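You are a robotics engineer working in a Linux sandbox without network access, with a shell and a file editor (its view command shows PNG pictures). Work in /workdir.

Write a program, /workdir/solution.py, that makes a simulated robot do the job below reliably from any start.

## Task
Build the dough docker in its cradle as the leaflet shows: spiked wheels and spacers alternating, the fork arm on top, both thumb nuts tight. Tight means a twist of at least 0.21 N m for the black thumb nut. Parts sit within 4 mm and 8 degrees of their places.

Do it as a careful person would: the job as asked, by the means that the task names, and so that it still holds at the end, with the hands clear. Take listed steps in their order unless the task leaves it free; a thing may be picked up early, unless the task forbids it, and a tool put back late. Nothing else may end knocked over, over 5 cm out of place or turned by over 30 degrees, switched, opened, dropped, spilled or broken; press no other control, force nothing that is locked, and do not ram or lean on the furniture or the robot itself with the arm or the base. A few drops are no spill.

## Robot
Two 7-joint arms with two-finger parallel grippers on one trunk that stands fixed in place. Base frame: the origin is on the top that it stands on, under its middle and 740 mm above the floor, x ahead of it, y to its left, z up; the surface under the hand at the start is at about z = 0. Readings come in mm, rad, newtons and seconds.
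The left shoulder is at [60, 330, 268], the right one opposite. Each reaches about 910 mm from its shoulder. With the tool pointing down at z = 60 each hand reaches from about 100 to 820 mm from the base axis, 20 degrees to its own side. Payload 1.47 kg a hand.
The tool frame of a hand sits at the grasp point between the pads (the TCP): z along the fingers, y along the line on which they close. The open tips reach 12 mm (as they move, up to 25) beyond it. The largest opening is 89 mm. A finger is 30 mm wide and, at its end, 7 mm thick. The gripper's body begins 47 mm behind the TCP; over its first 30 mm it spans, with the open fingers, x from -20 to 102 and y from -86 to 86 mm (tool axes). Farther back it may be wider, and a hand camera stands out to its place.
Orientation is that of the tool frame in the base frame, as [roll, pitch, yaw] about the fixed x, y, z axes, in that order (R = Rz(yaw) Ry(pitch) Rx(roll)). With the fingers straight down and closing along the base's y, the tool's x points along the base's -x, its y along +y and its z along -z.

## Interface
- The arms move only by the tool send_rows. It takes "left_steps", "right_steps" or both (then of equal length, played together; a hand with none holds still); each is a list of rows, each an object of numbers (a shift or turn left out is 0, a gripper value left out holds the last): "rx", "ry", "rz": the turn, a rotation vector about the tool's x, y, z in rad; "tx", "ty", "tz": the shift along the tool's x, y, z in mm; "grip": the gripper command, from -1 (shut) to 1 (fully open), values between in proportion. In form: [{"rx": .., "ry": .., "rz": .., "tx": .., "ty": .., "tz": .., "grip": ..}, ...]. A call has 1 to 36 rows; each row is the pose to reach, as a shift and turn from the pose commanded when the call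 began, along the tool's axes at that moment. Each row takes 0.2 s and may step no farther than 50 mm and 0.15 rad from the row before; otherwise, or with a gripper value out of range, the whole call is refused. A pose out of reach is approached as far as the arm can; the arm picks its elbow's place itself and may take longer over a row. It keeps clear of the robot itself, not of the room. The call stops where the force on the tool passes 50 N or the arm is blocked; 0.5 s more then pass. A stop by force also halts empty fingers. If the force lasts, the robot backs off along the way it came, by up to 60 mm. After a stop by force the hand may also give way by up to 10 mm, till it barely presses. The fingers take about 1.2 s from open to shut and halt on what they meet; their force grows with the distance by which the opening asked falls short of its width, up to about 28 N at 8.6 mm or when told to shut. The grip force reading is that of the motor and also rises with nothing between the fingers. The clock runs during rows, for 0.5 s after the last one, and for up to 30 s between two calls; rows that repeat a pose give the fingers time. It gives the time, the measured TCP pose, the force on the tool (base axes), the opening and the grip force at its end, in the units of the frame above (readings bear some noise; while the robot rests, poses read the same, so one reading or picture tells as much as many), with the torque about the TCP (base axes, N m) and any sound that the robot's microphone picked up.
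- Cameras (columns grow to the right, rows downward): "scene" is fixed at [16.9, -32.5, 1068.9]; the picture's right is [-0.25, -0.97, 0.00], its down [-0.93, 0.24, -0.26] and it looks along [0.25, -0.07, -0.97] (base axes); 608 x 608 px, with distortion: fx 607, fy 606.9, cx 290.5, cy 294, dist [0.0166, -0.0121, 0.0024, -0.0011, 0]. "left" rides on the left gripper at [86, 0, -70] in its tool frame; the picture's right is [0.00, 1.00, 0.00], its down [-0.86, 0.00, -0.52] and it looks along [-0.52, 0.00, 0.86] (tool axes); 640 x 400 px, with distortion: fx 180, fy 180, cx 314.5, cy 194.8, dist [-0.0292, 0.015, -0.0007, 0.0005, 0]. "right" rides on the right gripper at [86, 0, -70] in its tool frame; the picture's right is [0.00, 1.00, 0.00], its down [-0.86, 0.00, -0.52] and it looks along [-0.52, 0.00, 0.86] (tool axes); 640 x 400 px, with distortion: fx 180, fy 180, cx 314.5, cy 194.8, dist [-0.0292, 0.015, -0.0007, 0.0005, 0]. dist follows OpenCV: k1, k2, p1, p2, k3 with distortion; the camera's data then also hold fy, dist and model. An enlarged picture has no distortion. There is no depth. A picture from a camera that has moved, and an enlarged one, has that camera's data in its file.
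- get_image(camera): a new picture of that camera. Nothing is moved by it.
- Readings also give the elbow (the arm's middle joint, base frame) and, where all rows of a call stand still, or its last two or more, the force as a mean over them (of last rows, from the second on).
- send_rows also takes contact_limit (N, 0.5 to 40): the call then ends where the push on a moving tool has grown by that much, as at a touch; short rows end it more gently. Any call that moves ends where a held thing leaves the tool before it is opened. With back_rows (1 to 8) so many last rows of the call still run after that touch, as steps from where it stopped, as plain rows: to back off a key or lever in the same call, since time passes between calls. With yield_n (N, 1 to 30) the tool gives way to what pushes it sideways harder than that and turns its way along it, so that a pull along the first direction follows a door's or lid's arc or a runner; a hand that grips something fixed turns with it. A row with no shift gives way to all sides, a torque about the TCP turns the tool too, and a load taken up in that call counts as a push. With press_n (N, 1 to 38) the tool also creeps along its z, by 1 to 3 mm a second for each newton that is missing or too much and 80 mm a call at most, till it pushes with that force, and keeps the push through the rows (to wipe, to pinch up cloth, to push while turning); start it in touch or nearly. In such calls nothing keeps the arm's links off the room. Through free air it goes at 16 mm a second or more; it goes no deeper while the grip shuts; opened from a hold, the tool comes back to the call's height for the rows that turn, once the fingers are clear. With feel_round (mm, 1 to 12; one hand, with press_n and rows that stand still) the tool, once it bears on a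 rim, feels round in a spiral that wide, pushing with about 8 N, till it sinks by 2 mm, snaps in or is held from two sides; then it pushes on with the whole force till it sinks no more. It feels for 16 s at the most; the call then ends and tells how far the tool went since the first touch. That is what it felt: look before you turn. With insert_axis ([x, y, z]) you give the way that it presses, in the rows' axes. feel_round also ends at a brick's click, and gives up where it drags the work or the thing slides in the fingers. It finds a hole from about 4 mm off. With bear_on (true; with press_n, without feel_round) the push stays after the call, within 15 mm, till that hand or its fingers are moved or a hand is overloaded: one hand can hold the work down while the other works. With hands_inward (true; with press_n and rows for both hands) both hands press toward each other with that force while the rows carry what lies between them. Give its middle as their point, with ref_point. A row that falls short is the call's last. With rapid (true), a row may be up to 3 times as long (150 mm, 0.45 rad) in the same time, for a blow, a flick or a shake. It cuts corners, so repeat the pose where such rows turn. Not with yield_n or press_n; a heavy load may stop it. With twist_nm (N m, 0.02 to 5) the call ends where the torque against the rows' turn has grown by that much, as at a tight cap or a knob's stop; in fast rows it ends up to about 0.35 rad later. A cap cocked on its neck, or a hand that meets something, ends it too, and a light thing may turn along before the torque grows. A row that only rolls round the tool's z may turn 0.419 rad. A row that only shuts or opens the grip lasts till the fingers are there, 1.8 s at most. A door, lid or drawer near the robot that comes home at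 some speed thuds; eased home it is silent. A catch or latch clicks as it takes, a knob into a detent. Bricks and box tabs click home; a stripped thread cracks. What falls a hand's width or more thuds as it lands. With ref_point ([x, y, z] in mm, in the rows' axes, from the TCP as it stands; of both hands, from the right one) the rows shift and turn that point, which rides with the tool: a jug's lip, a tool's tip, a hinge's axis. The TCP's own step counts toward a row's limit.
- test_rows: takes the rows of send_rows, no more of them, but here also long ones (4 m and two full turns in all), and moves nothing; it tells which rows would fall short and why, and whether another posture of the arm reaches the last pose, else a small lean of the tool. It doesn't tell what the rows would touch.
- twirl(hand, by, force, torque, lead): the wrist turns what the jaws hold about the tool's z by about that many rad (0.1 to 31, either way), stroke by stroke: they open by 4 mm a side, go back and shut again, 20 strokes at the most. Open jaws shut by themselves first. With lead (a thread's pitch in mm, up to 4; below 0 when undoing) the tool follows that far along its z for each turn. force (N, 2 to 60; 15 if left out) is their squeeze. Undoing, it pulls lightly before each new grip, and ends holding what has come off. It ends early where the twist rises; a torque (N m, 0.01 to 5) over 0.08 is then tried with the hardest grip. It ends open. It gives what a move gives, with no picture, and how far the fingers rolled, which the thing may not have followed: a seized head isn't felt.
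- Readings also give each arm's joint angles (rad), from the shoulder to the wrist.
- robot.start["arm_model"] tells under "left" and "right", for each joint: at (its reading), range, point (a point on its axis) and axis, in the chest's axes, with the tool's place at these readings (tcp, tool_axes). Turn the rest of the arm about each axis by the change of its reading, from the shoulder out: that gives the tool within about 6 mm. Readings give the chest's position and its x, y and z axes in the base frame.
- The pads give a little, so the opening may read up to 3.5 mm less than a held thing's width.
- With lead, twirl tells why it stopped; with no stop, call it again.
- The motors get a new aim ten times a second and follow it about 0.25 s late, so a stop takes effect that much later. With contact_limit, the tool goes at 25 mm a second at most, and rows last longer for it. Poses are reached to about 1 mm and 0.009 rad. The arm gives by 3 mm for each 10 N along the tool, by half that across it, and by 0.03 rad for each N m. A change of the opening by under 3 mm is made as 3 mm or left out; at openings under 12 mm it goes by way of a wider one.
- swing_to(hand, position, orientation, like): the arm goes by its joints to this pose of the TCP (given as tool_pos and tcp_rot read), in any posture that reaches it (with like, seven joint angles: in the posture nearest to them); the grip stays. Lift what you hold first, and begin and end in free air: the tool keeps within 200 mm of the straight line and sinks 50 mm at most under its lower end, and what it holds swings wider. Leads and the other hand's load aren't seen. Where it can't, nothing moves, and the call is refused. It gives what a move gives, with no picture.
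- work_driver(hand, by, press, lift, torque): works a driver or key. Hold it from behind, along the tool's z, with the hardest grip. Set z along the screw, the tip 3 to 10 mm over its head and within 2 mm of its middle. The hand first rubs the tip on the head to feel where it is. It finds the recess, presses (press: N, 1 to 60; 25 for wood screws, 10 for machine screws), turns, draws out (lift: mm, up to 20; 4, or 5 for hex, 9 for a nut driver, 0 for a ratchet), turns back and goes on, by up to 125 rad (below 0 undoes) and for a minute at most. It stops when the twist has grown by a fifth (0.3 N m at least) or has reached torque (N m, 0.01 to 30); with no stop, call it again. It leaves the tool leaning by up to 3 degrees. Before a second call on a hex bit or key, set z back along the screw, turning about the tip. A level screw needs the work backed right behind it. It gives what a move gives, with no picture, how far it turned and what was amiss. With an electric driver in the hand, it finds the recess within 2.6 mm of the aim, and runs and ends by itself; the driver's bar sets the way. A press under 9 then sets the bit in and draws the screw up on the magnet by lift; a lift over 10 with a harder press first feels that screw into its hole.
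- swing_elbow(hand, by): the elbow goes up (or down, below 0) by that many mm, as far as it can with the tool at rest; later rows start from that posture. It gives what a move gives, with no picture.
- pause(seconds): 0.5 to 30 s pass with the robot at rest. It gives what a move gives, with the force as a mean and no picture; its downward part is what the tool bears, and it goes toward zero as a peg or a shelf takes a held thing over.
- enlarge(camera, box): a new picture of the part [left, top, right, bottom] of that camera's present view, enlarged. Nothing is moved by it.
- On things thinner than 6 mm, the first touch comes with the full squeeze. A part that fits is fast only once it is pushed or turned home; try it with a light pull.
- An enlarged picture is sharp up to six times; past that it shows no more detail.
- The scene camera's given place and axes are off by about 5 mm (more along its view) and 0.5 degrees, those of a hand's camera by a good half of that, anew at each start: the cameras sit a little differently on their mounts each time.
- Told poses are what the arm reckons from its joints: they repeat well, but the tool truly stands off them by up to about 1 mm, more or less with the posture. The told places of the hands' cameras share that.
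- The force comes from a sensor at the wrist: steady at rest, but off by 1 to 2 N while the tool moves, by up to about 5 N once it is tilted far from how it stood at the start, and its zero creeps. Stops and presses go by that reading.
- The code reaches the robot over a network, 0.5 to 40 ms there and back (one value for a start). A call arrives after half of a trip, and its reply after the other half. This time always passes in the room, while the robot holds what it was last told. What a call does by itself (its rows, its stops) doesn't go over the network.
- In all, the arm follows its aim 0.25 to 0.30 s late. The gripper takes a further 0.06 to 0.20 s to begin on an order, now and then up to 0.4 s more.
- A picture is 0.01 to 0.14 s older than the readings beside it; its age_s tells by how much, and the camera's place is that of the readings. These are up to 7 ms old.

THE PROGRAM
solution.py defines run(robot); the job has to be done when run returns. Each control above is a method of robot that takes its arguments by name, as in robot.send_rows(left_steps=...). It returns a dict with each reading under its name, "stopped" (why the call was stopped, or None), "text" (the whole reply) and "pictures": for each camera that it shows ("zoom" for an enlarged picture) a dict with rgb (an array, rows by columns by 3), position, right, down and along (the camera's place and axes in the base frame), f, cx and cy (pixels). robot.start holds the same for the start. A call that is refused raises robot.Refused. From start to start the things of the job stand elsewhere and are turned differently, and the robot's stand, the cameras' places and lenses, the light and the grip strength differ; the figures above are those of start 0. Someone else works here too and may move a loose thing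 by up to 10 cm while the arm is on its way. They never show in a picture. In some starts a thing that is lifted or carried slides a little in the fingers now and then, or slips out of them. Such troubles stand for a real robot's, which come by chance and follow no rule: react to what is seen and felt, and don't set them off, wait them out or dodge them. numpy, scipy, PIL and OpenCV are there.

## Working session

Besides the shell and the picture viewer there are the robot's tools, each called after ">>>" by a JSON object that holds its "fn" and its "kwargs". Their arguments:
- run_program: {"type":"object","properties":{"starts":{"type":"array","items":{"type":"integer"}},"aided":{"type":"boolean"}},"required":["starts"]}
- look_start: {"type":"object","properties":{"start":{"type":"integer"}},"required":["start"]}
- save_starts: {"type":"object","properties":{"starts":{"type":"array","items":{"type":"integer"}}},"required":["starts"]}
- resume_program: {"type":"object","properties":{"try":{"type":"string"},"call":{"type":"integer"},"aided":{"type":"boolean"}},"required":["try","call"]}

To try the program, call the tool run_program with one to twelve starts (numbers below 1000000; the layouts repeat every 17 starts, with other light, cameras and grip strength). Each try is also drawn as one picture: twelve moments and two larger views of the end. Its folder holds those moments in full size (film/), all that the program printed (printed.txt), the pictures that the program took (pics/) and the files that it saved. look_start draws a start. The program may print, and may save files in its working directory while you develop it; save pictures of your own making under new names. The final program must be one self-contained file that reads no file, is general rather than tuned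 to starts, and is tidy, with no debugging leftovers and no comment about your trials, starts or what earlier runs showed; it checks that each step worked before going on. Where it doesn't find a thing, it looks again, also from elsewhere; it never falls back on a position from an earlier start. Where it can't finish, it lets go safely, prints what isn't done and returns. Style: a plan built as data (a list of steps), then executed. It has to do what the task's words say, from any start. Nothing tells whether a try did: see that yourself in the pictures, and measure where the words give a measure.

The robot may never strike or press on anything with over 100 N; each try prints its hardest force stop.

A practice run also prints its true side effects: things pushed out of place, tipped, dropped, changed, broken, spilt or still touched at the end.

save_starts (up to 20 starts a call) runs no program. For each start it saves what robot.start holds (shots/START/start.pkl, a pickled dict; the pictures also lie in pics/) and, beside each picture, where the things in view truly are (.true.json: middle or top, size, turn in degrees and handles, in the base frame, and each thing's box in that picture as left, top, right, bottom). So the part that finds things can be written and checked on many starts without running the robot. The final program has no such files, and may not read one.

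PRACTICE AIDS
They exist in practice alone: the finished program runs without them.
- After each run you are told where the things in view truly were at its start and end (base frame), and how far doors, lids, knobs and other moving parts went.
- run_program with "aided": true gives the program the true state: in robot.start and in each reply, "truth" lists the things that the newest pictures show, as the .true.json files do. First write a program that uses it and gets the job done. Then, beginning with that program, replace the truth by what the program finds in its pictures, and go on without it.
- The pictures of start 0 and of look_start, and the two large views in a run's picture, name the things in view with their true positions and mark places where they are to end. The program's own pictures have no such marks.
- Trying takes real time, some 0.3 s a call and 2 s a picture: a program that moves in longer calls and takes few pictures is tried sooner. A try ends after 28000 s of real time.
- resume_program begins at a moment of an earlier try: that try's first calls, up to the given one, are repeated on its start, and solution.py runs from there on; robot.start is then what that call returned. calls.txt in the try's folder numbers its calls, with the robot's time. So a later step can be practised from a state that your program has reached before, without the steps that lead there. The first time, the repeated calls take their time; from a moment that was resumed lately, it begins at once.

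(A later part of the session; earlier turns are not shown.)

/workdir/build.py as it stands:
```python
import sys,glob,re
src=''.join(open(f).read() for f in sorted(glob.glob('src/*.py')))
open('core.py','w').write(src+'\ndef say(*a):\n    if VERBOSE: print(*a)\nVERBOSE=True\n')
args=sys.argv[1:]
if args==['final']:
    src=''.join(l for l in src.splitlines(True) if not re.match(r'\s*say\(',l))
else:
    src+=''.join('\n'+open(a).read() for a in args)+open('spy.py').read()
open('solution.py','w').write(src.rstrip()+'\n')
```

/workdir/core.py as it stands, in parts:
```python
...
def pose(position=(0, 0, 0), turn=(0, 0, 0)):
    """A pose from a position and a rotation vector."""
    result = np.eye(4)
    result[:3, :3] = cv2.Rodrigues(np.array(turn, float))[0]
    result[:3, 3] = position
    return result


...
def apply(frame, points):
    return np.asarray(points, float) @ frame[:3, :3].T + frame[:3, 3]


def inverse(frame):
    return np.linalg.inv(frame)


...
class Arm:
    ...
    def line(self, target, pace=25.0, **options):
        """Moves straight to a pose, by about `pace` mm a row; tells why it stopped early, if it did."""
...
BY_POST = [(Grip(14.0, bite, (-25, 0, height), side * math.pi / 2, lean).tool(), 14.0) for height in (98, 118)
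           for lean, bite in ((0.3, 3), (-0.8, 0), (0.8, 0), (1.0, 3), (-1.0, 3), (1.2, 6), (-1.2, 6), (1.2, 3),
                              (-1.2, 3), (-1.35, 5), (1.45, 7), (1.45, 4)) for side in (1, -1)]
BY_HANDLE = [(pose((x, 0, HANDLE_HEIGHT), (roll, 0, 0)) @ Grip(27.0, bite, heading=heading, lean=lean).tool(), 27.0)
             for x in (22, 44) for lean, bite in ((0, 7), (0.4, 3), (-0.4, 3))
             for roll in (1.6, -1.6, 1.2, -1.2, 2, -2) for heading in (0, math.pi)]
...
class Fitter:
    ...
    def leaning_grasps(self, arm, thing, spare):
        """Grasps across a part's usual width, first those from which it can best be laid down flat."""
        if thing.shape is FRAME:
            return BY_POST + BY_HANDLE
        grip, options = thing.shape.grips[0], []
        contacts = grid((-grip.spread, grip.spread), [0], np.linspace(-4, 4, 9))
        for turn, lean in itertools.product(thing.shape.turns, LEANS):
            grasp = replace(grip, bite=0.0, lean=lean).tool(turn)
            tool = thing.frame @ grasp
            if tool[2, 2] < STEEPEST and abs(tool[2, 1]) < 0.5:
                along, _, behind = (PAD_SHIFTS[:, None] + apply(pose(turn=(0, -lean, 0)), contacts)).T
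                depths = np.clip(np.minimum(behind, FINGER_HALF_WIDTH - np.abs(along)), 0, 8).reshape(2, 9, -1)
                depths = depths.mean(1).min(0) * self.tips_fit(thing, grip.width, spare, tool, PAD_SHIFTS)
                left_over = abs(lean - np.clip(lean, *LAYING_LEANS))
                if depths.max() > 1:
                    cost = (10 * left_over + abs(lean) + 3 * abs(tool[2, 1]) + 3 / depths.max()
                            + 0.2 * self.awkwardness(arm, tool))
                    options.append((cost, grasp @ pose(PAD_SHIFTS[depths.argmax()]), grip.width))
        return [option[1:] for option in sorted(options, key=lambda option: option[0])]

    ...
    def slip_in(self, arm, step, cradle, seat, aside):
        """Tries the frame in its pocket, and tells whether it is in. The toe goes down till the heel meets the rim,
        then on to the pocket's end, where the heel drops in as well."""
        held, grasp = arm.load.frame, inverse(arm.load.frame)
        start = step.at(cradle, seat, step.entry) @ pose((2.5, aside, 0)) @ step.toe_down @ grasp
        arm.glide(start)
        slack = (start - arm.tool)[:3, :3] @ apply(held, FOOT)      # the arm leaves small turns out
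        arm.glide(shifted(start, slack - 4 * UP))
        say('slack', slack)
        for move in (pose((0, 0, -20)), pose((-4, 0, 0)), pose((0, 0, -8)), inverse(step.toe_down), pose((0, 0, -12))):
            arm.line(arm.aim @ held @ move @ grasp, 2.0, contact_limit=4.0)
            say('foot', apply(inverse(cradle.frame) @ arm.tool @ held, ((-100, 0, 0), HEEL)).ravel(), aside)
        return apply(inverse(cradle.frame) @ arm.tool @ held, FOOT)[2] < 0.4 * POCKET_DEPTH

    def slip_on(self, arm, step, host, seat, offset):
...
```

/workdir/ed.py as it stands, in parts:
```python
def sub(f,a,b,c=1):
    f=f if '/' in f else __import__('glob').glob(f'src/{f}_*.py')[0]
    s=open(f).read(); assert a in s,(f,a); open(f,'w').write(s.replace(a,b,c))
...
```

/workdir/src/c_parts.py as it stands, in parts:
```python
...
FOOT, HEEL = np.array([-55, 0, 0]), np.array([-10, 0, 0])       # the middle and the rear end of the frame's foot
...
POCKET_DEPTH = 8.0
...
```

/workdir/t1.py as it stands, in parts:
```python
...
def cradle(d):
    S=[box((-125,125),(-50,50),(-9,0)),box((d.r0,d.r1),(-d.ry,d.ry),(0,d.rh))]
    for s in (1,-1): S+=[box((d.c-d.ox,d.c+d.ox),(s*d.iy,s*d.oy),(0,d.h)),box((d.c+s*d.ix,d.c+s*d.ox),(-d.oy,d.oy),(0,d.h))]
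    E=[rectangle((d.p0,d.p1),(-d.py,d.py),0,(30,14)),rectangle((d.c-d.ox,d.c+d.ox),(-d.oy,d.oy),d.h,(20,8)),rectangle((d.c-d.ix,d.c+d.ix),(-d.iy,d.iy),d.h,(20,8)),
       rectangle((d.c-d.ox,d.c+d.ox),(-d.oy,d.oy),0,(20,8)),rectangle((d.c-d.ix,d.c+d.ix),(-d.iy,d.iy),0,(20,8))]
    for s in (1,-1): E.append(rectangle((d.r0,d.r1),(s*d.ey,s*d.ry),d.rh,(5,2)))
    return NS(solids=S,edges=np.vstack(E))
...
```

```bash
cd /workdir && cat src/a_base.py src/g_pilot.py
```

```text
"""Builds the dough docker in its cradle: frame, wheels and spacers, fork arm, thumb nuts.

Lengths are in mm, angles in rad, poses are 4 x 4 matrices in the base frame.
"""
import contextlib
import copy
import functools
import itertools
import math
from dataclasses import dataclass, replace

import cv2
import numpy as np
from scipy import ndimage
from scipy.spatial.transform import Rotation

# ---------------------------------------------------------------- geometry

UP = np.array([0.0, 0.0, 1.0])


class Trouble(Exception):
    """A step did not work out."""


class NoWay(Trouble):
    """An arm cannot get there, and has not tried to."""


def wrap(angle, period=2 * math.pi):
    return (angle + period / 2) % period - period / 2


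def unit(vector):
    return vector / np.linalg.norm(vector, axis=-1, keepdims=True)


def pose(position=(0, 0, 0), turn=(0, 0, 0)):
    """A pose from a position and a rotation vector."""
    result = np.eye(4)
    result[:3, :3] = cv2.Rodrigues(np.array(turn, float))[0]
    result[:3, 3] = position
    return result


def upright(position, yaw=0.0):
    return pose(position, (0, 0, yaw))


def shifted(frame, shift):
    result = frame.copy()
    result[:3, 3] += shift
    return result


def turned_about(point, turn):
    return pose(point, turn) @ pose(-np.asarray(point, float))


def turn_of(frame):
    return Rotation.from_matrix(frame[:3, :3]).as_rotvec()


def yaw_of(frame):
    return math.atan2(frame[1, 0], frame[0, 0])


def tilt_of(frame):
    return math.acos(np.clip(frame[2, 2], -1, 1))


def apply(frame, points):
    return np.asarray(points, float) @ frame[:3, :3].T + frame[:3, 3]


def inverse(frame):
    return np.linalg.inv(frame)


def tool_pose(position, heading, lean=0.0):
    """Fingers down, the camera looking toward `heading`; a lean above 0 raises the camera."""
    return upright(position, heading) @ np.diag([-1.0, 1.0, -1.0, 1.0]) @ pose(turn=(0, lean, 0))


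def heading_of(tool):
    return math.atan2(-tool[0, 1], tool[1, 1])


def twist_between(start, end):
    """The shift and the rotation vector that lead from one pose to another, in the first one's axes."""
    change = inverse(start) @ end
    return np.array([change[:3, 3], turn_of(change)])


def between(start, end, pace):
    """Poses along the straight way from one pose to another, at most `pace` mm apart."""
    twist = twist_between(start, end)
    count = max(math.ceil(max(np.linalg.norm(twist, axis=1) * (1, 200)) / pace), 1)
    return [start @ pose(*twist * (index + 1) / count) for index in range(count)]


def level_distance(one, other):
    return math.hypot(one[0] - other[0], one[1] - other[1])


def grid(*axes):
    """All points of the lattice spanned by the given coordinates."""
    return np.stack(np.meshgrid(*axes, indexing="ij"), -1).reshape(-1, len(axes)).astype(float)


def compass(angles):
    angles = np.asarray(angles, float)
    return np.stack([np.cos(angles), np.sin(angles), np.zeros_like(angles)], -1)


# ---------------------------------------------------------------- what stands where

class Bench:
    """The things found so far, and what stands fixed around them."""

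    def __init__(self, start, arms):
        self.arms = arms
        self.board = None
        self.things = []
        self.built = []         # what is joined to the frame, posed in the frame's axes
        self.holders = []
        scene_camera = box((-35, 35), (-35, 35), (-60, 5)).at(camera_frame(start["pictures"]["scene"]))
        self.rig = [cylinder(60, (0, 1100)), scene_camera]
        for arm in arms:
            x, y, height = arm.kinematics.shoulder
            self.rig += [cylinder(84.5, (0, 105), pose((x, y, 0))), cylinder(KEEP_OUT, (0, height), pose((x, y, 0)))]

    def all_of(self, shape):
        return [thing for thing in self.things if thing.shape is shape]

    def the(self, shape):
        if not self.all_of(shape):
            raise Trouble(f"the {shape.name} is not to be seen")
        return self.all_of(shape)[0]

    def missing(self, shape):
        held = [arm.load for arm in self.arms if arm.load]
        return shape.count - sum(thing.shape is shape for thing in self.things + self.built + held)

    def add(self, thing):
        self.things.append(thing)
        shape = thing.shape
        if thing.lies_flat and abs(shape.foot(thing.frame) - shape.floors[0]) < 3:
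            self.holders += [solid.at(thing.frame) for solid in shape.holder]

    def solids(self, *spared):
        """The room taken by the robot's stand and by all things but the spared ones."""
        frames = [thing.frame for thing in (*self.things, *spared) if thing.shape is FRAME][:1]
        joined = [Thing(part.shape, frame @ part.frame) for frame in frames for part in self.built]
        return self.rig + [solid for thing in self.things + joined if thing not in spared for solid in thing.solids]

    def screens(self, *spared):
        """What may stand between a camera and a thing."""
        return [LEAFLET.at(self.board)] + self.solids(*spared)

    def room_above(self, spots, *spared):
        """How far the air that a hand needs above each spot keeps from the things around."""
        crowd = self.holders + self.screens(*spared)
        return np.min([solid.distance(spots + height * UP) for solid in crowd for height in (5, 60, 120)], axis=0)

    def obstacles(self, *spared):
        return [solid.at(self.board) for solid in BOARD.solids + BOARD.holder] + self.holders + self.solids(*spared)


# ---------------------------------------------------------------- getting about

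CRUISE = 228.0      # the hand travels above this, clear of the finished docker
JAW_PLAY = {ROOMY: 20.0, TIGHT: 12.0, SNUG: 5.0, BARE: 0.0}     # how much wider than a part the jaws open
ELBOW_ROOM = 65.0


@dataclass
class Route:
    """A way down to a goal: straight from the top, then plumb for the last `rise` mm."""
    joints: np.ndarray
    top: np.ndarray
    goal: np.ndarray
    way_out: np.ndarray
    rise: float
    load: Thing
    opening: float


class Pilot:
    """Moves the arms about without touching anything; one works while the other is parked."""

    def __init__(self, bench):
        self.bench, self.arms = bench, bench.arms

    def other(self, arm):
        return next(other for other in self.arms if other is not arm)

    def obstacles(self, arm, *spared):
        other = self.other(arm)
        return self.bench.obstacles(*spared) + other.solids(other.parking)

    @staticmethod
    def elbow_room(arm, joints, obstacles):
        """How far the arm's core, from the elbow to the wrist, keeps from the obstacles."""
        points = arm.kinematics.core(joints)
        return min(solid.distance(points).min() for solid in obstacles)

    def is_roomy(self, arm, joints, obstacles):
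        hand = apply(arm.kinematics.forward(joints)[0], arm.cloud[::5])
        return self.elbow_room(arm, joints, obstacles) > ELBOW_ROOM and is_clear(hand, arm.housing(joints))

    def choose_parking(self):
        """Turns each arm's parking posture as far outward as the room allows."""
        obstacles = self.bench.obstacles()
        for arm, bearing in itertools.product(self.arms, np.arange(0.0, 0.75, 0.1)):
            joints = arm.folded(bearing)
            hand = apply(arm.kinematics.forward(joints)[0], hand_cloud(FULL_OPENING))
            if bearing == 0 or is_clear(hand, obstacles, 25) and self.elbow_room(arm, joints, obstacles) > 90:
                arm.parking = joints

    def postures(self, arm, tool, obstacles):
        for joints in arm.kinematics.postures(tool):
            if arm.kinematics.leeway(joints) > 0.12 and self.is_roomy(arm, joints, obstacles):
                yield joints

    def descent(self, arm, stops, obstacles):
        """The posture at the first stop that leaves the most leeway on the way through the others, or None."""
        kinematics, best, best_leeway = arm.kinematics, None, 0.0
        for start in self.postures(arm, stops[0], obstacles):
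            joints, leeway = start, kinematics.leeway(start)
            for here, there in zip(stops, stops[1:]):
                joints = None if joints is None else kinematics.trace(joints, here, there, 0.08)
                leeway = min(leeway, kinematics.leeway(joints))
            if leeway > best_leeway + 0.04 and self.is_roomy(arm, joints, obstacles):
                best, best_leeway = start, leeway
            if best_leeway > 0.35:
                break
        return best

    def route(self, arm, goal, load, spare, rise=25.0, spared=()):
        """A route on which the hand, open or shut on a load, gets to a pose and away again, or None."""
        obstacles = [solid for solid in self.obstacles(arm, *spared)
                     if solid.frame[2, 3] > CRUISE or solid.distance(goal[:3, 3]) < 300 or solid.half.max() > 150]
        opening = load.width + JAW_PLAY[spare]
        hand = np.vstack([hand_cloud(width, spare) for width in (load.width, opening)])
        near = shifted(goal, rise * UP)
        if not all(is_clear(apply(tool, hand), obstacles) for tool in between(near, goal, 12)[::-1]):
            return None
        climb, cloud = max(CRUISE - apply(near, hand)[:, 2].min(), 30), np.vstack([hand, load.hull])
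        for way_out in (UP, -goal[:3, 2])[:2 if -0.99 < goal[2, 2] < -0.5 else 1]:
            top = shifted(near, way_out * climb / way_out[2])
            joints = self.descent(arm, (top, near, goal), obstacles)
            if joints is not None and all(is_clear(apply(tool, cloud), obstacles) for tool in between(near, top, 20)):
                return Route(joints, top, goal, way_out, rise, load, opening)
        return None

    def swing_clear(self, arm, start, end):
        other = self.other(arm)
        obstacles = self.bench.obstacles() + other.solids(other.joints)
        hand, cloud = hand_cloud(round(arm.opening))[::5], arm.cloud[::3]
        least = min(ELBOW_ROOM, self.elbow_room(arm, start, obstacles)) - 3
        for joints in np.linspace(start, end, 3 + int(np.abs(end - start).max() / 0.12))[1:-1]:
            tool = arm.kinematics.forward(joints)[0]
            if not (apply(tool, hand)[:, 2].min() > CRUISE - 30 and is_clear(apply(tool, cloud), obstacles, 4)
                    and self.elbow_room(arm, joints, obstacles) > least):
                return False
        return True

    def swing(self, arm, joints, target=None):
        """Swings an arm to a posture, directly or by way of higher ones."""
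        def raised(posture):
            return posture - (0, 0.3, 0, 0, 0, -0.3, 0)

        ends = arm.joints, joints
        drawn_in = [np.r_[posture[0], arm.parking[1:6], posture[6]] for posture in ends]
        for stops in ([], [raised(np.mean(ends, axis=0))], [*map(raised, ends)], drawn_in, [arm.parking]):
            way = [arm.joints, *stops, joints]
            if all(self.swing_clear(arm, start, end) for start, end in zip(way, way[1:])):
                with contextlib.suppress(NoWay):
                    for stop in stops:
                        arm.swing(stop)
                    arm.swing(joints, target)
                    return
        raise NoWay(f"the {arm.name} arm has no clear way there")

    def climb(self, arm, ways, most, move):
        """Moves the hand toward cruising height by the first of the ways that the arm can follow."""
        height = CRUISE - apply(arm.aim, hand_cloud(round(arm.opening)))[:, 2].min()
        if height < 8:
            return
        for way in ways:
            with contextlib.suppress(NoWay):
                if move(shifted(arm.aim, way * min(height, most) / way[2])):
                    raise Trouble(f"the {arm.name} hand is held back")
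                return
        raise NoWay(f"the {arm.name} hand has no way up")

    def rise(self, arm):
        """Takes the hand up to cruising height: plumb at first, then the way it came down."""
        inward = unit((arm.kinematics.shoulder - arm.aim[:3, 3]) * (1, 1, 0))
        ways = [UP, *(UP + 0.4 * inward @ upright(0, k * math.pi / 2)[:3, :3] for k in (0, 2, 1, 3))]
        self.climb(arm, ways, 25.0, arm.glide)
        self.climb(arm, [arm.way_out, *ways], math.inf, arm.line)
        arm.way_out = UP

    def park(self, arm):
        if not arm.parked:
            self.rise(arm)
            self.swing(arm, arm.parking)

    def travel(self, arm, joints, target, way_out=UP):
        self.park(self.other(arm))
        self.rise(arm)
        self.swing(arm, joints, target)
        arm.way_out = way_out

    def go_and_see(self, points, screens, arms, eyes=(), heading=None, height=255.0):
        """Takes a camera to where it sees the points well, from another side than the given eyes do.
        Returns its arm, or None if there is no such place."""
        middle = points.mean(0)
        points = points[::max(len(points) // 60, 1)]
        screens = [solid for solid in screens if solid.distance(middle) < 350]
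        options = []
        for arm, bearing, (ahead, aside) in itertools.product(
                arms, np.arange(12) * math.pi / 6 + (heading or 0.0),
                ((110, 0), (40, 0), (170, 0), (90, 110), (90, -110), (230, 0))):
            tool = tool_pose(apply(upright(middle * (1, 1, 0), bearing), (86 - ahead, aside, height)), bearing)
            distance = level_distance(tool[:3, 3], arm.kinematics.shoulder)
            if not 165 < distance < 690 or tool[0, 3] < 100:
                continue
            view = arm.wide_view(tool).behind(screens)
            likeness = max((unit(eye - middle) @ unit(view.eye - middle) for eye in eyes), default=0.0)
            turn = abs(wrap(bearing - (heading_of(arm.tool) if heading is None else heading)))
            options.append((10 * (1 - view.shows(points).mean()) + 20 * max(likeness - 0.84, 0)
                            + np.linalg.norm(view.eye - middle) / 60 + distance / 400 + arm.parked
                            + 3 * bool(arm.load) + turn * (0.15 if heading is None else 2), arm, tool))
        for _, arm, tool in sorted(options, key=lambda option: option[0]):
            obstacles = self.obstacles(arm)
            if is_clear(apply(tool, arm.cloud), obstacles, 15):
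                for joints in self.postures(arm, tool, obstacles):
                    with contextlib.suppress(NoWay):
                        self.travel(arm, joints, tool)
                        return arm
        return None
```

```bash
cd /workdir && cat > e_tmp.py <<'EOF'
from ed import *
sub('i','''            return BY_POST + BY_HANDLE
''','''            return [(grasp, width) for grasp, width in BY_POST + BY_HANDLE if abs((thing.frame @ grasp)[2, 1]) < 0.35]
''')
sub('i','''        for move in (pose((0, 0, -20)), pose((-4, 0, 0)), pose((0, 0, -8)), inverse(step.toe_down), pose((0, 0, -12))):
            arm.line(arm.aim @ held @ move @ grasp, 2.0, contact_limit=4.0)
''','''        heights = []
        for move in (pose((0, 0, -20)), pose((-4, 0, 0)), pose((0, 0, -8)), inverse(step.toe_down), pose((0, 0, -12))):
            arm.line(arm.aim @ held @ move @ grasp, 2.0, contact_limit=4.0)
            heights.append(apply(inverse(cradle.frame) @ arm.tool @ held, FOOT)[2])
''')
sub('i','''        return apply(inverse(cradle.frame) @ arm.tool @ held, FOOT)[2] < 0.4 * POCKET_DEPTH
''','''        return heights[-1] < max(0.4 * POCKET_DEPTH, heights[0] - 0.54 * POCKET_DEPTH)
''')
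EOF
python3 e_tmp.py; grep -n "POCKET_DEPTH" src/c_parts.py | head; cat t85.py | head -60; awk 'length>120 && $0 !~ /^ *say\(/' src/*.py
```

```text
64:POCKET_DEPTH = 8.0
67:              pose((0, 0, POCKET_DEPTH))]
99:        solids += [box((-52, 52), (14 * side, 20 * side), (0, POCKET_DEPTH)),
100:                   box((46 * side, 52 * side), (-20, 20), (0, POCKET_DEPTH)),
import sys,time
from t12 import *
core.VERBOSE=False
for i,p,yaw,tilt,mid in ((12,(222,-259,35.3),-143.3,94.6,(176,-196)),(9,(393,86,29),17.1,90.2,(416,13)),(4,(455,-191.6,26.8),-92.7,98.7,(530,-195)),(12,(232.8,-341,27),-148.3,90,(273,-407))):
    bench,pilot,f=world(i); bench.things.remove(bench.the(FRAME))
    Q=min((upright(p,math.radians(yaw))@pose(turn=(s*math.radians(tilt),0,0)) for s in (1,-1)),key=lambda Q:np.linalg.norm(apply(Q,(0,0,77))[:2]-mid))
    t=Thing(FRAME,Q); bench.things=[x for x in bench.things if x.shape is not SPACER or min(s.distance(x.position) for s in t.solids)>13]; print(i,'room',FRAME.has_room(Q,bench.solids()),apply(Q,[(-25,0,98),(22,0,74),(90,0,74)]).round().tolist()); bench.things.append(t)
    for k in range(3):
        t0=time.time()
        for sp,arm in itertools.product((TIGHT,SNUG),bench.arms):
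            r=f.way_to(arm,t,f.leaning_grasps(arm,t,sp),sp)
            if r: break
        print('   pick',arm.name,r and (r.load.width,inverse(r.load.frame)[:3,3].round(),r.goal[:3,2].round(2)),'%.0fs'%(time.time()-t0))
        if not r: break
        bench.things.remove(t); t0=time.time(); w=f.way_to_stand(arm,r.load,bench.arms[0]); P=w and w.goal@r.load.frame
        print('   lay',w and (P[:3,3].round(),round(math.degrees(tilt_of(P))),w.goal[:3,2].round(2)),'%.0fs'%(time.time()-t0))
        if not w or P[2,2]>.5: break
        t=Thing(FRAME,P); bench.things.append(t)
```

```bash
cd /workdir && cat src/c_parts.py src/h_scout.py
```

```text
# ---------------------------------------------------------------- the parts

@dataclass(eq=False)
class Grip:
    """A way to hold a part, in the part's axes."""
    width: float            # between the jaws
    bite: float             # how far the tips reach past the point held
    point: tuple = (0, 0, 0)
    heading: float = 0.0
    lean: float = 0.0
    spread: float = 0.0     # how far to either side of the point held the pads meet the part

    def tool(self, turn=0.0):
        """The tool's pose, with the grip turned about the part's z."""
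        return (upright(0, turn) @ tool_pose(self.point, self.heading, self.lean)
                @ pose((0, 0, self.bite - tip_reach(self.width))))


@dataclass(eq=False)
class Shape:
    """What a kind of thing looks like and how much room it takes, in its own frame."""
    name: str
    solids: list                # hide its own edges
    edges: np.ndarray
    count: int = 1
    rim: list = ()              # take up room as well
    holder: list = ()           # what it stands on at first
    period: float = 2 * math.pi  # it looks the same after this turn about z; 0 for any turn
    reversible: bool = False
    face: float = None          # the height of the edges that give it away from above
    tint: str = None            # the colour that gives it away
    floors: tuple = ()          # heights that it may rest on
    tilts: tuple = ()           # tilts, in degrees, that it may rest at
    grips: list = ()            # from which it can be fitted, the best first

    def __post_init__(self):
        self.bulk = [*self.solids, *self.rim]
        self.hull = np.vstack([solid.skin(max(solid.half) / 4) for solid in self.bulk])
        self.size = float(np.linalg.norm(self.hull, axis=1).max())
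        self.turns = np.arange(0, 2 * math.pi - 0.01, self.period or math.pi / 12)

    def foot(self, frame):
        """The height of its lowest point in that pose."""
        return float(apply(frame, self.hull)[:, 2].min())

    def has_room(self, frame, solids):
        """Whether the middle of its main body, in that pose, lies outside all the solids."""
        return is_clear(apply(frame, [self.solids[0].frame[:3, 3]]), solids, 2)

    def gap(self, frame):
        """How far it hovers, in that pose, above the nearest of its floors."""
        return min((self.foot(frame) - floor for floor in self.floors), key=abs)


BOARD_TOP = 14.0
PERCHES = (18.0, 23.0, 32.0)    # the tops of the stands, the cradle's plate and the parts, where a dropped part may lie
AXLE, POST = pose((-85, 0, 0)), pose((-25, 0, 0))
COLLAR_TOP, SHOULDER, STUD_TOP, HANDLE_HEIGHT = 11.0, 137.6, 154.6, 74.0
HANDLE_MIDDLE = pose((48.5, 0, HANDLE_HEIGHT), (0, math.pi / 2, 0))
FOOT, HEEL = np.array([-55, 0, 0]), np.array([-10, 0, 0])       # the middle and the rear end of the frame's foot
# How the frame rests by itself: on its heel and its handle's end, or on one of its sides.
TIPPED = pose((-50, 0, 0)) @ turned_about(HEEL, (0, 0.518, 0))
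SIDELONG = [pose((0, 75 * side, 13.5), (side * math.pi / 2, 0, 0)) for side in (1, -1)]
POCKET_DEPTH = 8.0
# How the frame may be caught above its seat: with its toe, its heel or both on the pocket's rim.
ON_THE_RIM = [turned_about((65, 0, 0), (0, 0.047, 0)), turned_about((-100, 0, 0), (0, -0.089, 0)),
              pose((0, 0, POCKET_DEPTH))]
LEAFLET = Solid(pose((256, 295, 115), (0, 0.52, 0)), np.array([8.0, 214, 154]))     # from the board's middle


def model_handle():
    edges = [flanks((0, 0, -45.5), (0, 0, 45.5), (13.5, 13.5), 10), ring(13.5, -47.5, 16), ring(13.5, 47.5, 16)]
    return Shape("handle", [cylinder(13.5, (-47.5, 47.5))], np.vstack(edges))


def model_frame():
    solids = [HANDLE.solids[0].at(HANDLE_MIDDLE), cylinder(9.5, (-51.5, 51.5), HANDLE_MIDDLE),
              cylinder(5, (-73.5, -48.5), HANDLE_MIDDLE), box((-100, -10), (-13, 13), (0, 5.3)),
              cylinder(10.5, (0, COLLAR_TOP), AXLE)]
    edges = [rectangle((-99.5, -10.5), (-12.5, 12.5), 5.7, (10, 5)), placed(AXLE, ring(10.5, COLLAR_TOP, 16)),
             placed(HANDLE_MIDDLE, HANDLE.edges)]
    for column, radius in ((AXLE, 6.0), (POST, 7.0)):
        solids += [cylinder(radius, (0, SHOULDER - 1), column), cylinder(3, (SHOULDER - 1, STUD_TOP - 1), column)]
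        edges.append(placed(column, flanks((0, 0, 15), (0, 0, 134), (radius, radius), 8), ring(2, STUD_TOP, 16),
                            flanks((0, 0, 140), (0, 0, 153), (3, 3), 3), ring(radius, SHOULDER - 1, 16),
                            ring(radius - 1, SHOULDER, 16)))
    stand = [box((-115, 90), (-80, 25), (-4, 0)), box((58, 78), (-14, 14), (0, 60))]
    studs = [cylinder(3.5, (SHOULDER - 1, STUD_TOP), column) for column in (AXLE, POST)]
    return Shape("frame", solids, np.vstack(edges), rim=studs, holder=stand, tint="blue", floors=(18, 23, BOARD_TOP),
                 grips=[Grip(27.0, 13.0, (8, 0, 78), lean=lean) for lean in (0.58, 0.3, 0.8, 0.16)])


def model_cradle():
    """The cradle, with the middle of its pocket's floor as the origin."""
    rest = (112.3, 127.3)
    solids = [box((-90.2, 159.8), (-50, 50), (-9, 0)), box(rest, (-19.7, 19.7), (0, 60))]
    edges = [rectangle((-89.4, 159.0), (-49.2, 49.2), 0, (14, 7))]
    for side in (1, -1):
        solids += [box((-52, 52), (14 * side, 20 * side), (0, POCKET_DEPTH)),
                   box((46 * side, 52 * side), (-20, 20), (0, POCKET_DEPTH)),
                   box(rest, (15 * side, 19.7 * side), (60, 74))]
        edges += [rectangle(rest, (15 * side, 19.7 * side), 74, (3, 1)),
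                  *(stroke((x, 19.7 * side, 3), (x, 19.7 * side, 71), 6) for x in rest)]
    for length, width in ((51.9, 19.9), (46.0, 14.0)):
        edges += [rectangle((-length, length), (-width, width), z, (12, 6)) for z in (0, 7.8)]
    return Shape("cradle", solids, np.vstack(edges), face=7.8, floors=(BOARD_TOP,))


def model_wheel():
    spike = np.vstack([flanks((18.5, 0, 0), (26, 0, 0), (3.2, 2.3), 2), stroke((28.5, -1, 0), (28.5, 1, 0), 1)])
    edges = [ring(17, 4.3), ring(6.5, 4.3, 16), *(placed(upright(0, k * math.pi / 6), spike) for k in range(12))]
    peg = [box((-30, 30), (-30, 30), (-17, -13)), cylinder(10, (-13, -5)), cylinder(5.5, (-5, 5))]
    return Shape("spiked wheel", [cylinder(17, (-4.3, 4.3))], np.vstack(edges), 7,
                 rim=[cylinder(28.5, (-2, 2)), cylinder(16, (-5, 5))], holder=peg, period=math.pi / 6,
                 reversible=True, face=0.0, floors=(26, BOARD_TOP, 0), tilts=(15, 30, 50),
                 grips=[Grip(54.7, bite, heading=math.pi / 12, spread=7.4) for bite in (5.0, 3.0)])


def model_spacer():
    edges = [flanks((0, 0, -3.8), (0, 0, 3.8), (12.5, 12.5), 3)]
    for side in (1, -1):
        edges += [ring(12.5, 3.8 * side), ring(11.8, 4.5 * side), ring(7.2, 4.5 * side, 16), ring(6.5, 3.8 * side, 16)]
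    return Shape("spacer", [cylinder(12.5, (-3.8, 3.8))], np.vstack(edges), 6, rim=[cylinder(11.8, (-4.5, 4.5))],
                 period=0, reversible=True, tint="blue", floors=(BOARD_TOP, 0), tilts=(22, 45, 68, 90),
                 grips=[Grip(25.0, 3.0)])


def model_fork():
    edges = [rectangle((-44.6, 44.6), (-12.6, 12.6), 3, (10, 4)),
             *(placed(pose((x, 0, 0)), ring(4, 3, 20)) for x in (-30, 30))]
    rails = [box((x - 3, x + 3), (-19, 19), (-11, -3)) for x in (-15, 15)]
    return Shape("fork arm", [box((-45, 45), (-13, 13), (-3, 3))], np.vstack(edges), holder=rails, period=math.pi,
                 reversible=True, face=3.0, floors=(26, BOARD_TOP, 0), tilts=(15, 30), grips=[Grip(26.0, 2.0)])


def model_nut():
    edges = [ring(14.3, 8.5), ring(4, 8.5, 16), ring(14.3, -4.5), flanks((0, 0, -4), (0, 0, 8), (14.8, 14.8), 4),
             ring(6.7, -8.3, 16), flanks((0, 0, -8), (0, 0, -5), (7.2, 7.2), 2)]
    return Shape("thumb nut", [cylinder(14.3, (-4.5, 8.5)), cylinder(6.7, (-8.3, -4.5))], np.vstack(edges), 2,
                 rim=[cylinder(14.9, (-4, 8))], period=0, face=8.5, tint="dark", floors=(BOARD_TOP, 0),
                 tilts=(22, 45, 68, 90, 120, 150, 180), grips=[Grip(30.0, 4.0)])


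def model_board():
    """The work board, with its top's middle as the origin; its holder is the room around it."""
    room = [box((-900, 900), (-1200, 1400), (-100, -BOARD_TOP)), box((-900, 900), (-900, -565), (-100, 1500)),
            box((365, 900), (-1200, 1400), (-100, 1500)), box((-300, 900), (817, 1400), (-100, 500)),
            cylinder(130, (-20, 30), pose((-15, 717, 0))), LEAFLET]
    return Shape("board", [box((-160, 160), (-440, 440), (-BOARD_TOP, 0))],
                 rectangle((-160, 160), (-440, 440), 0, (20, 50)), holder=room)


HANDLE = model_handle()
FRAME, CRADLE, WHEEL, SPACER, FORK, NUT, BOARD = (model() for model in (
    model_frame, model_cradle, model_wheel, model_spacer, model_fork, model_nut, model_board))


@dataclass(eq=False)
class Thing:
    """A thing whose pose is known."""
    shape: Shape
    frame: np.ndarray
    width: float = 0.0      # between the jaws, while it is held

    @property
    def position(self):
        return self.frame[:3, 3]

    @property
    def lies_flat(self):
        return abs(self.frame[2, 2]) > 0.99

    @property
    def solids(self):
        return [solid.at(self.frame) for solid in self.shape.bulk]

    @property
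    def hull(self):
        return apply(self.frame, self.shape.hull)


# ---------------------------------------------------------------- finding things

KINDS = (CRADLE, FRAME, WHEEL, SPACER, FORK, NUT)
TILE = grid(np.linspace(-150, 150, 5), np.linspace(-160, 160, 5), [0])


class Scout:
    """Finds the things with the hands' cameras and keeps the bench's knowledge of them fresh."""

    def __init__(self, robot, bench, pilot):
        self.robot, self.bench, self.pilot = robot, bench, pilot
        self.surveyed = False

    def look(self, arm, thing, points=None, margin=16.0):
        """A view of a thing from where the hand is, framing all of it or just some points."""
        points = thing.hull if points is None else points
        around = points[::5, None] + margin * compass(np.arange(4) * math.pi / 2)
        return arm.look(around.reshape(-1, 3)).behind(self.bench.screens(thing))

    def views_of(self, thing):
        """Goes to see a thing from two sides, as far as that can be done."""
        views, arms = [], self.bench.arms
        for _ in range(2):
            arm = self.pilot.go_and_see(thing.hull, self.bench.screens(thing), arms, [view.eye for view in views])
            if arm:
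                views.append(self.look(arm, thing))
                arms = [arm]
        return views

    def tiles(self, middles):
        """Goes to see the area round each point; returns the arm, its view and the area for each."""
        tiles = []
        for middle in middles:
            area = apply(upright((*middle[:2], BOARD_TOP), yaw_of(self.bench.board)), TILE)
            arm = self.pilot.go_and_see(area, self.bench.screens(), self.bench.arms, height=290.0)
            if arm:
                tiles.append((arm, arm.look(area), area))
        return tiles

    def sweep(self, rows=(-110, 90), columns=(-375, -125, 125, 375)):
        """Tiles over the whole board and the top around it."""
        middles = [(x, y, 0) for index, y in enumerate(columns) for x in rows[::(-1) ** index]]
        return self.tiles(apply(self.bench.board, middles))

    def hints(self, shape, sightings, flat_only):
        """Poses at which a shape seems to lie among the spots seen, the likeliest first."""
        found = []
        for spot, view in sightings:
            if all(level_distance(thing.position, spot[:3, 3]) > shape.size for thing in self.bench.all_of(shape)):
                score, frame = recognise(shape, spot, [view], flat_only=flat_only)
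                if score > (SURE if flat_only else HINT):
                    found.append(((score - HINT) * view.shows(apply(frame, shape.hull)).mean() ** 2, frame))
        say('hints', shape.name, flat_only, [(round(s, 2), f[:3, 3].round().tolist()) for s, f in sorted(found, key=lambda e: -e[0])][:14])
        return [frame for _, frame in sorted(found, key=lambda entry: -entry[0])]

    def sightings(self, shape, tiles):
        """The spots in the tiles at which a shape may lie, even on top of a small part, each with its view."""
        small = [thing for thing in self.bench.things if thing.shape not in (shape, FRAME, CRADLE)]
        return [(spot, view.behind(self.bench.screens(Thing(shape, spot)))) for _, view, area in tiles
                for spot in spots(shape, view.behind(self.bench.screens(*small)), area)]

    def examine(self, shape, guess, repeat=True):
        """Looks at a likely place from two sides, and once more if the shape turns out to lie well away from it.
        Returns the support and the pose that the shape has there."""
        views = self.views_of(Thing(shape, guess))
        if not views:
            return 0.0, guess
        score, frame = recognise(shape, guess, views, radius=12)
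        if repeat and score > FAIR and np.linalg.norm((frame - guess)[:3, 3]) > 30:
            return self.examine(shape, frame, repeat=False)
        score *= min(np.mean([view.shows(apply(frame, shape.hull)) for view in views]) / 0.65, 1)
        say('EXAMINE', shape.name, round(score, 2), frame[:3, 3], 'yaw %.1f tilt %.1f' % (math.degrees(yaw_of(frame)), math.degrees(tilt_of(frame))))
        return score, frame

    def note(self, shape, score, frame):
        if score > SURE and shape.has_room(frame, self.bench.solids()) and self.bench.missing(shape) > 0:
            self.bench.add(Thing(shape, frame))

    def find(self, shape, tiles):
        """Examines the places where the tiles seem to show a shape, until none of its kind is missing.
        A doubtful find counts only if no better one turns up."""
        tried, doubtful, sightings = [], [], self.sightings(shape, tiles)
        weights = ((1,), (5 * (shape.size > 100),))
        for flat_only in (True, False):
            for guess in self.hints(shape, sightings, flat_only):
                is_new = all(np.linalg.norm(twist_between(other, guess) * weights) > 12 for other in tried)
                if is_new and shape.has_room(guess, self.bench.solids()):
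                    tried.append(guess)
                    score, frame = self.examine(shape, guess)
                    if score > CLEAR or score > SURE and tilt_of(frame) < 0.05 and abs(shape.gap(frame)) < 4:
                        self.note(shape, score, frame)
                    else:
                        doubtful.append((score, frame))
                if self.bench.missing(shape) <= 0:
                    return
        for score, frame in sorted(doubtful, key=lambda entry: -entry[0]):
            self.note(shape, score, frame)

    def search(self, *rounds):
        """Looks for whatever is missing: in the given rounds of tiles, then all over from two sets of viewpoints."""
        for take_tiles in (*rounds, lambda: self.sweep((-210, -10, 170), (-480, -240, 0, 240, 480)), self.sweep):
            wanted = [shape for shape in KINDS if self.bench.missing(shape) > 0]
            if wanted:
                tiles = take_tiles()
                for shape in wanted:
                    self.find(shape, tiles)

    def search_near(self, place):
        self.search(lambda: self.tiles([place]), self.sweep)

    def calibrate(self, arm, guess):
        """Works out how the hand's camera truly sits, from six views of the cradle; returns the cradle's pose."""
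        cradle, views, fits = Thing(CRADLE, guess), [], []
        for index in range(6):
            if self.pilot.go_and_see(cradle.hull, self.bench.rig, [arm], [view.eye for view in views[-1:]],
                                     heading=index * math.pi / 3, height=(255.0, 330.0)[index % 2]):
                views.append(self.look(arm, cradle))
        for turn in (0, math.pi):
            copies = [copy.copy(view) for view in views]
            level = upright((*guess[:2, 3], BOARD_TOP - CRADLE.foot(np.eye(4))), yaw_of(guess) + turn)
            frame, mend = fit(CRADLE, level, copies, LYING * (1, 1, 0, 1, 1, 1), 8.0, CAMERA_PLAY)
            fits.append((support(CRADLE, frame, copies), frame, mend))
        score, frame, mend = max(fits, key=lambda entry: entry[0])
        say('CALIBRATE', arm.name, [round(f[0], 2) for f in fits], frame[:3, 3], 'tilt %.2f' % math.degrees(tilt_of(frame)), mend[:3, 3], np.degrees(turn_of(mend)))
        if score < SURE + 0.1:
            raise Trouble(f"the {arm.name} camera's views of the cradle do not agree")
        arm.mend = arm.mend @ mend
        return frame

    def level(self):
        """Corrects the cameras' heights, so that the things that lie flat rest on their floors."""
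        gaps = [thing.shape.gap(upright(thing.position)) for thing in self.bench.things if tilt_of(thing.frame) < 0.05]
        gap = float(np.median(gaps + [0.0]))
        say('LEVEL', gap, np.array(gaps))
        for item in self.bench.things + self.bench.holders:
            item.frame = shifted(item.frame, -gap * UP)
        for arm in self.bench.arms:
            arm.mend = inverse(arm.mount) @ pose((0, 0, gap)) @ arm.mount @ arm.mend

    def find_board(self):
        """The board's pose. While too little of it shows, the hands turn their cameras another way."""
        views = []
        for turn, enough in ((0.0, 0.58), (1.2, 0.5), (1.2, 0.3)):
            for arm in self.bench.arms if turn else ():
                with contextlib.suppress(NoWay):
                    arm.glide(arm.aim @ upright(0, -math.copysign(turn, arm.roll)))
            views += [View(self.robot.get_image(camera=camera)["pictures"][camera])
                      for camera in ("scene", "left", "right")]
            share, board = board_pose(views)
            say('BROWN', share, board[:3, 3])
            if share > enough:
                return board
        raise Trouble("the board is not to be seen")

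    def survey(self):
        """Finds the board, tunes both cameras and finds all the things."""
        bench = self.bench
        bench.things, bench.holders = [], []
        for arm in bench.arms:
            arm.mend = np.eye(4)
        bench.board = self.find_board()
        self.pilot.choose_parking()
        tiles = self.sweep()
        guesses = self.hints(CRADLE, self.sightings(CRADLE, tiles), flat_only=False)
        if not guesses:
            raise Trouble("the cradle is not to be seen")
        for arm in sorted(bench.arms, key=lambda arm: arm.parked):
            guesses[0] = self.calibrate(arm, guesses[0])
        bench.add(Thing(CRADLE, guesses[0]))
        for arm, view, _ in tiles:
            view.frame = view.frame @ arm.mend
        bench.board = fit(BOARD, bench.board, [view.behind(bench.rig) for _, view, _ in tiles], BOARD_PLAY, 25)[0]
        say('BOARD', bench.board[:3, 3], math.degrees(yaw_of(bench.board)))
        self.search(lambda: tiles)
        self.level()
        self.surveyed = True

    def follow(self, thing, views):
        """Refines a thing's pose from the views, or else from the last that shows it well. Forgets the thing
        if it is not in that one."""
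        shape = thing.shape
        frame = best_match(shape, [thing.frame], level_shifts(6), views, SETTLED)[1]
        witness = max(views[::-1], key=lambda view: min(view.outline(shape, frame)[2].mean(), 0.25))
        say('follow', shape.name, round(support(shape, frame, [witness]), 2), frame[:3, 3], 'by', frame[:3, 3] - thing.position, np.degrees(twist_between(thing.frame, frame)[1]))
        if support(shape, frame, [witness]) < (FAIR if witness is views[0] else HINT):
            score, frame = best_fit(shape, [frame], [witness], SETTLED)
            say('alone', round(score, 2), frame[:3, 3])
            if score < SURE:
                self.bench.things.remove(thing)
                raise Trouble(f"the {shape.name} is no longer where it was")
        thing.frame = frame
```

```bash
cd /workdir && python3 build.py && OMP_NUM_THREADS=1 timeout 500 python3 t85.py
```

```text
12 room True [[184.0, -166.0, 27.0], [160.0, -213.0, 29.0], [106.0, -254.0, 29.0]]
   pick left None 9s
9 room True [[398.0, -15.0, 29.0], [436.0, 22.0, 29.0], [501.0, 42.0, 29.0]]
   pick right (27.0, array([22., 18., 73.]), array([ 0.01, -0.02, -1.  ])) 0s
   lay (array([ 385., -117.,   27.]), 90, array([ 0.  , -0.03, -1.  ])) 1s
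   pick right (14.0, array([-25.,  18., 115.]), array([ 0.  ,  0.7 , -0.72])) 0s
   lay (array([429., -76.,   9.]), 30, array([-0.06,  0.79, -0.61])) 1s
4 room True [[553.0, -171.0, 12.0], [527.0, -217.0, 16.0], [524.0, -285.0, 16.0]]
   pick right (27.0, array([ 22., -18.,  73.]), array([-0.12,  0.01, -0.99])) 0s
   lay (array([ 610., -314.,   14.]), 90, array([-0.03, -0.01, -1.  ])) 6s
   pick right (14.0, array([-25., -18., 115.]), array([ 0.6 ,  0.35, -0.72])) 0s
   lay (array([ 545., -451.,   -5.]), 30, array([ 0.72,  0.34, -0.61])) 1s
12 room True [[306.0, -411.0, 27.0], [253.0, -416.0, 27.0], [195.0, -451.0, 27.0]]
   pick right (14.0, array([-25., -20., 126.]), array([-0.19,  0.31, -0.93])) 0s
   lay (array([334., -52.,   9.]), 30, array([-0.18,  0.93, -0.31])) 2s
```

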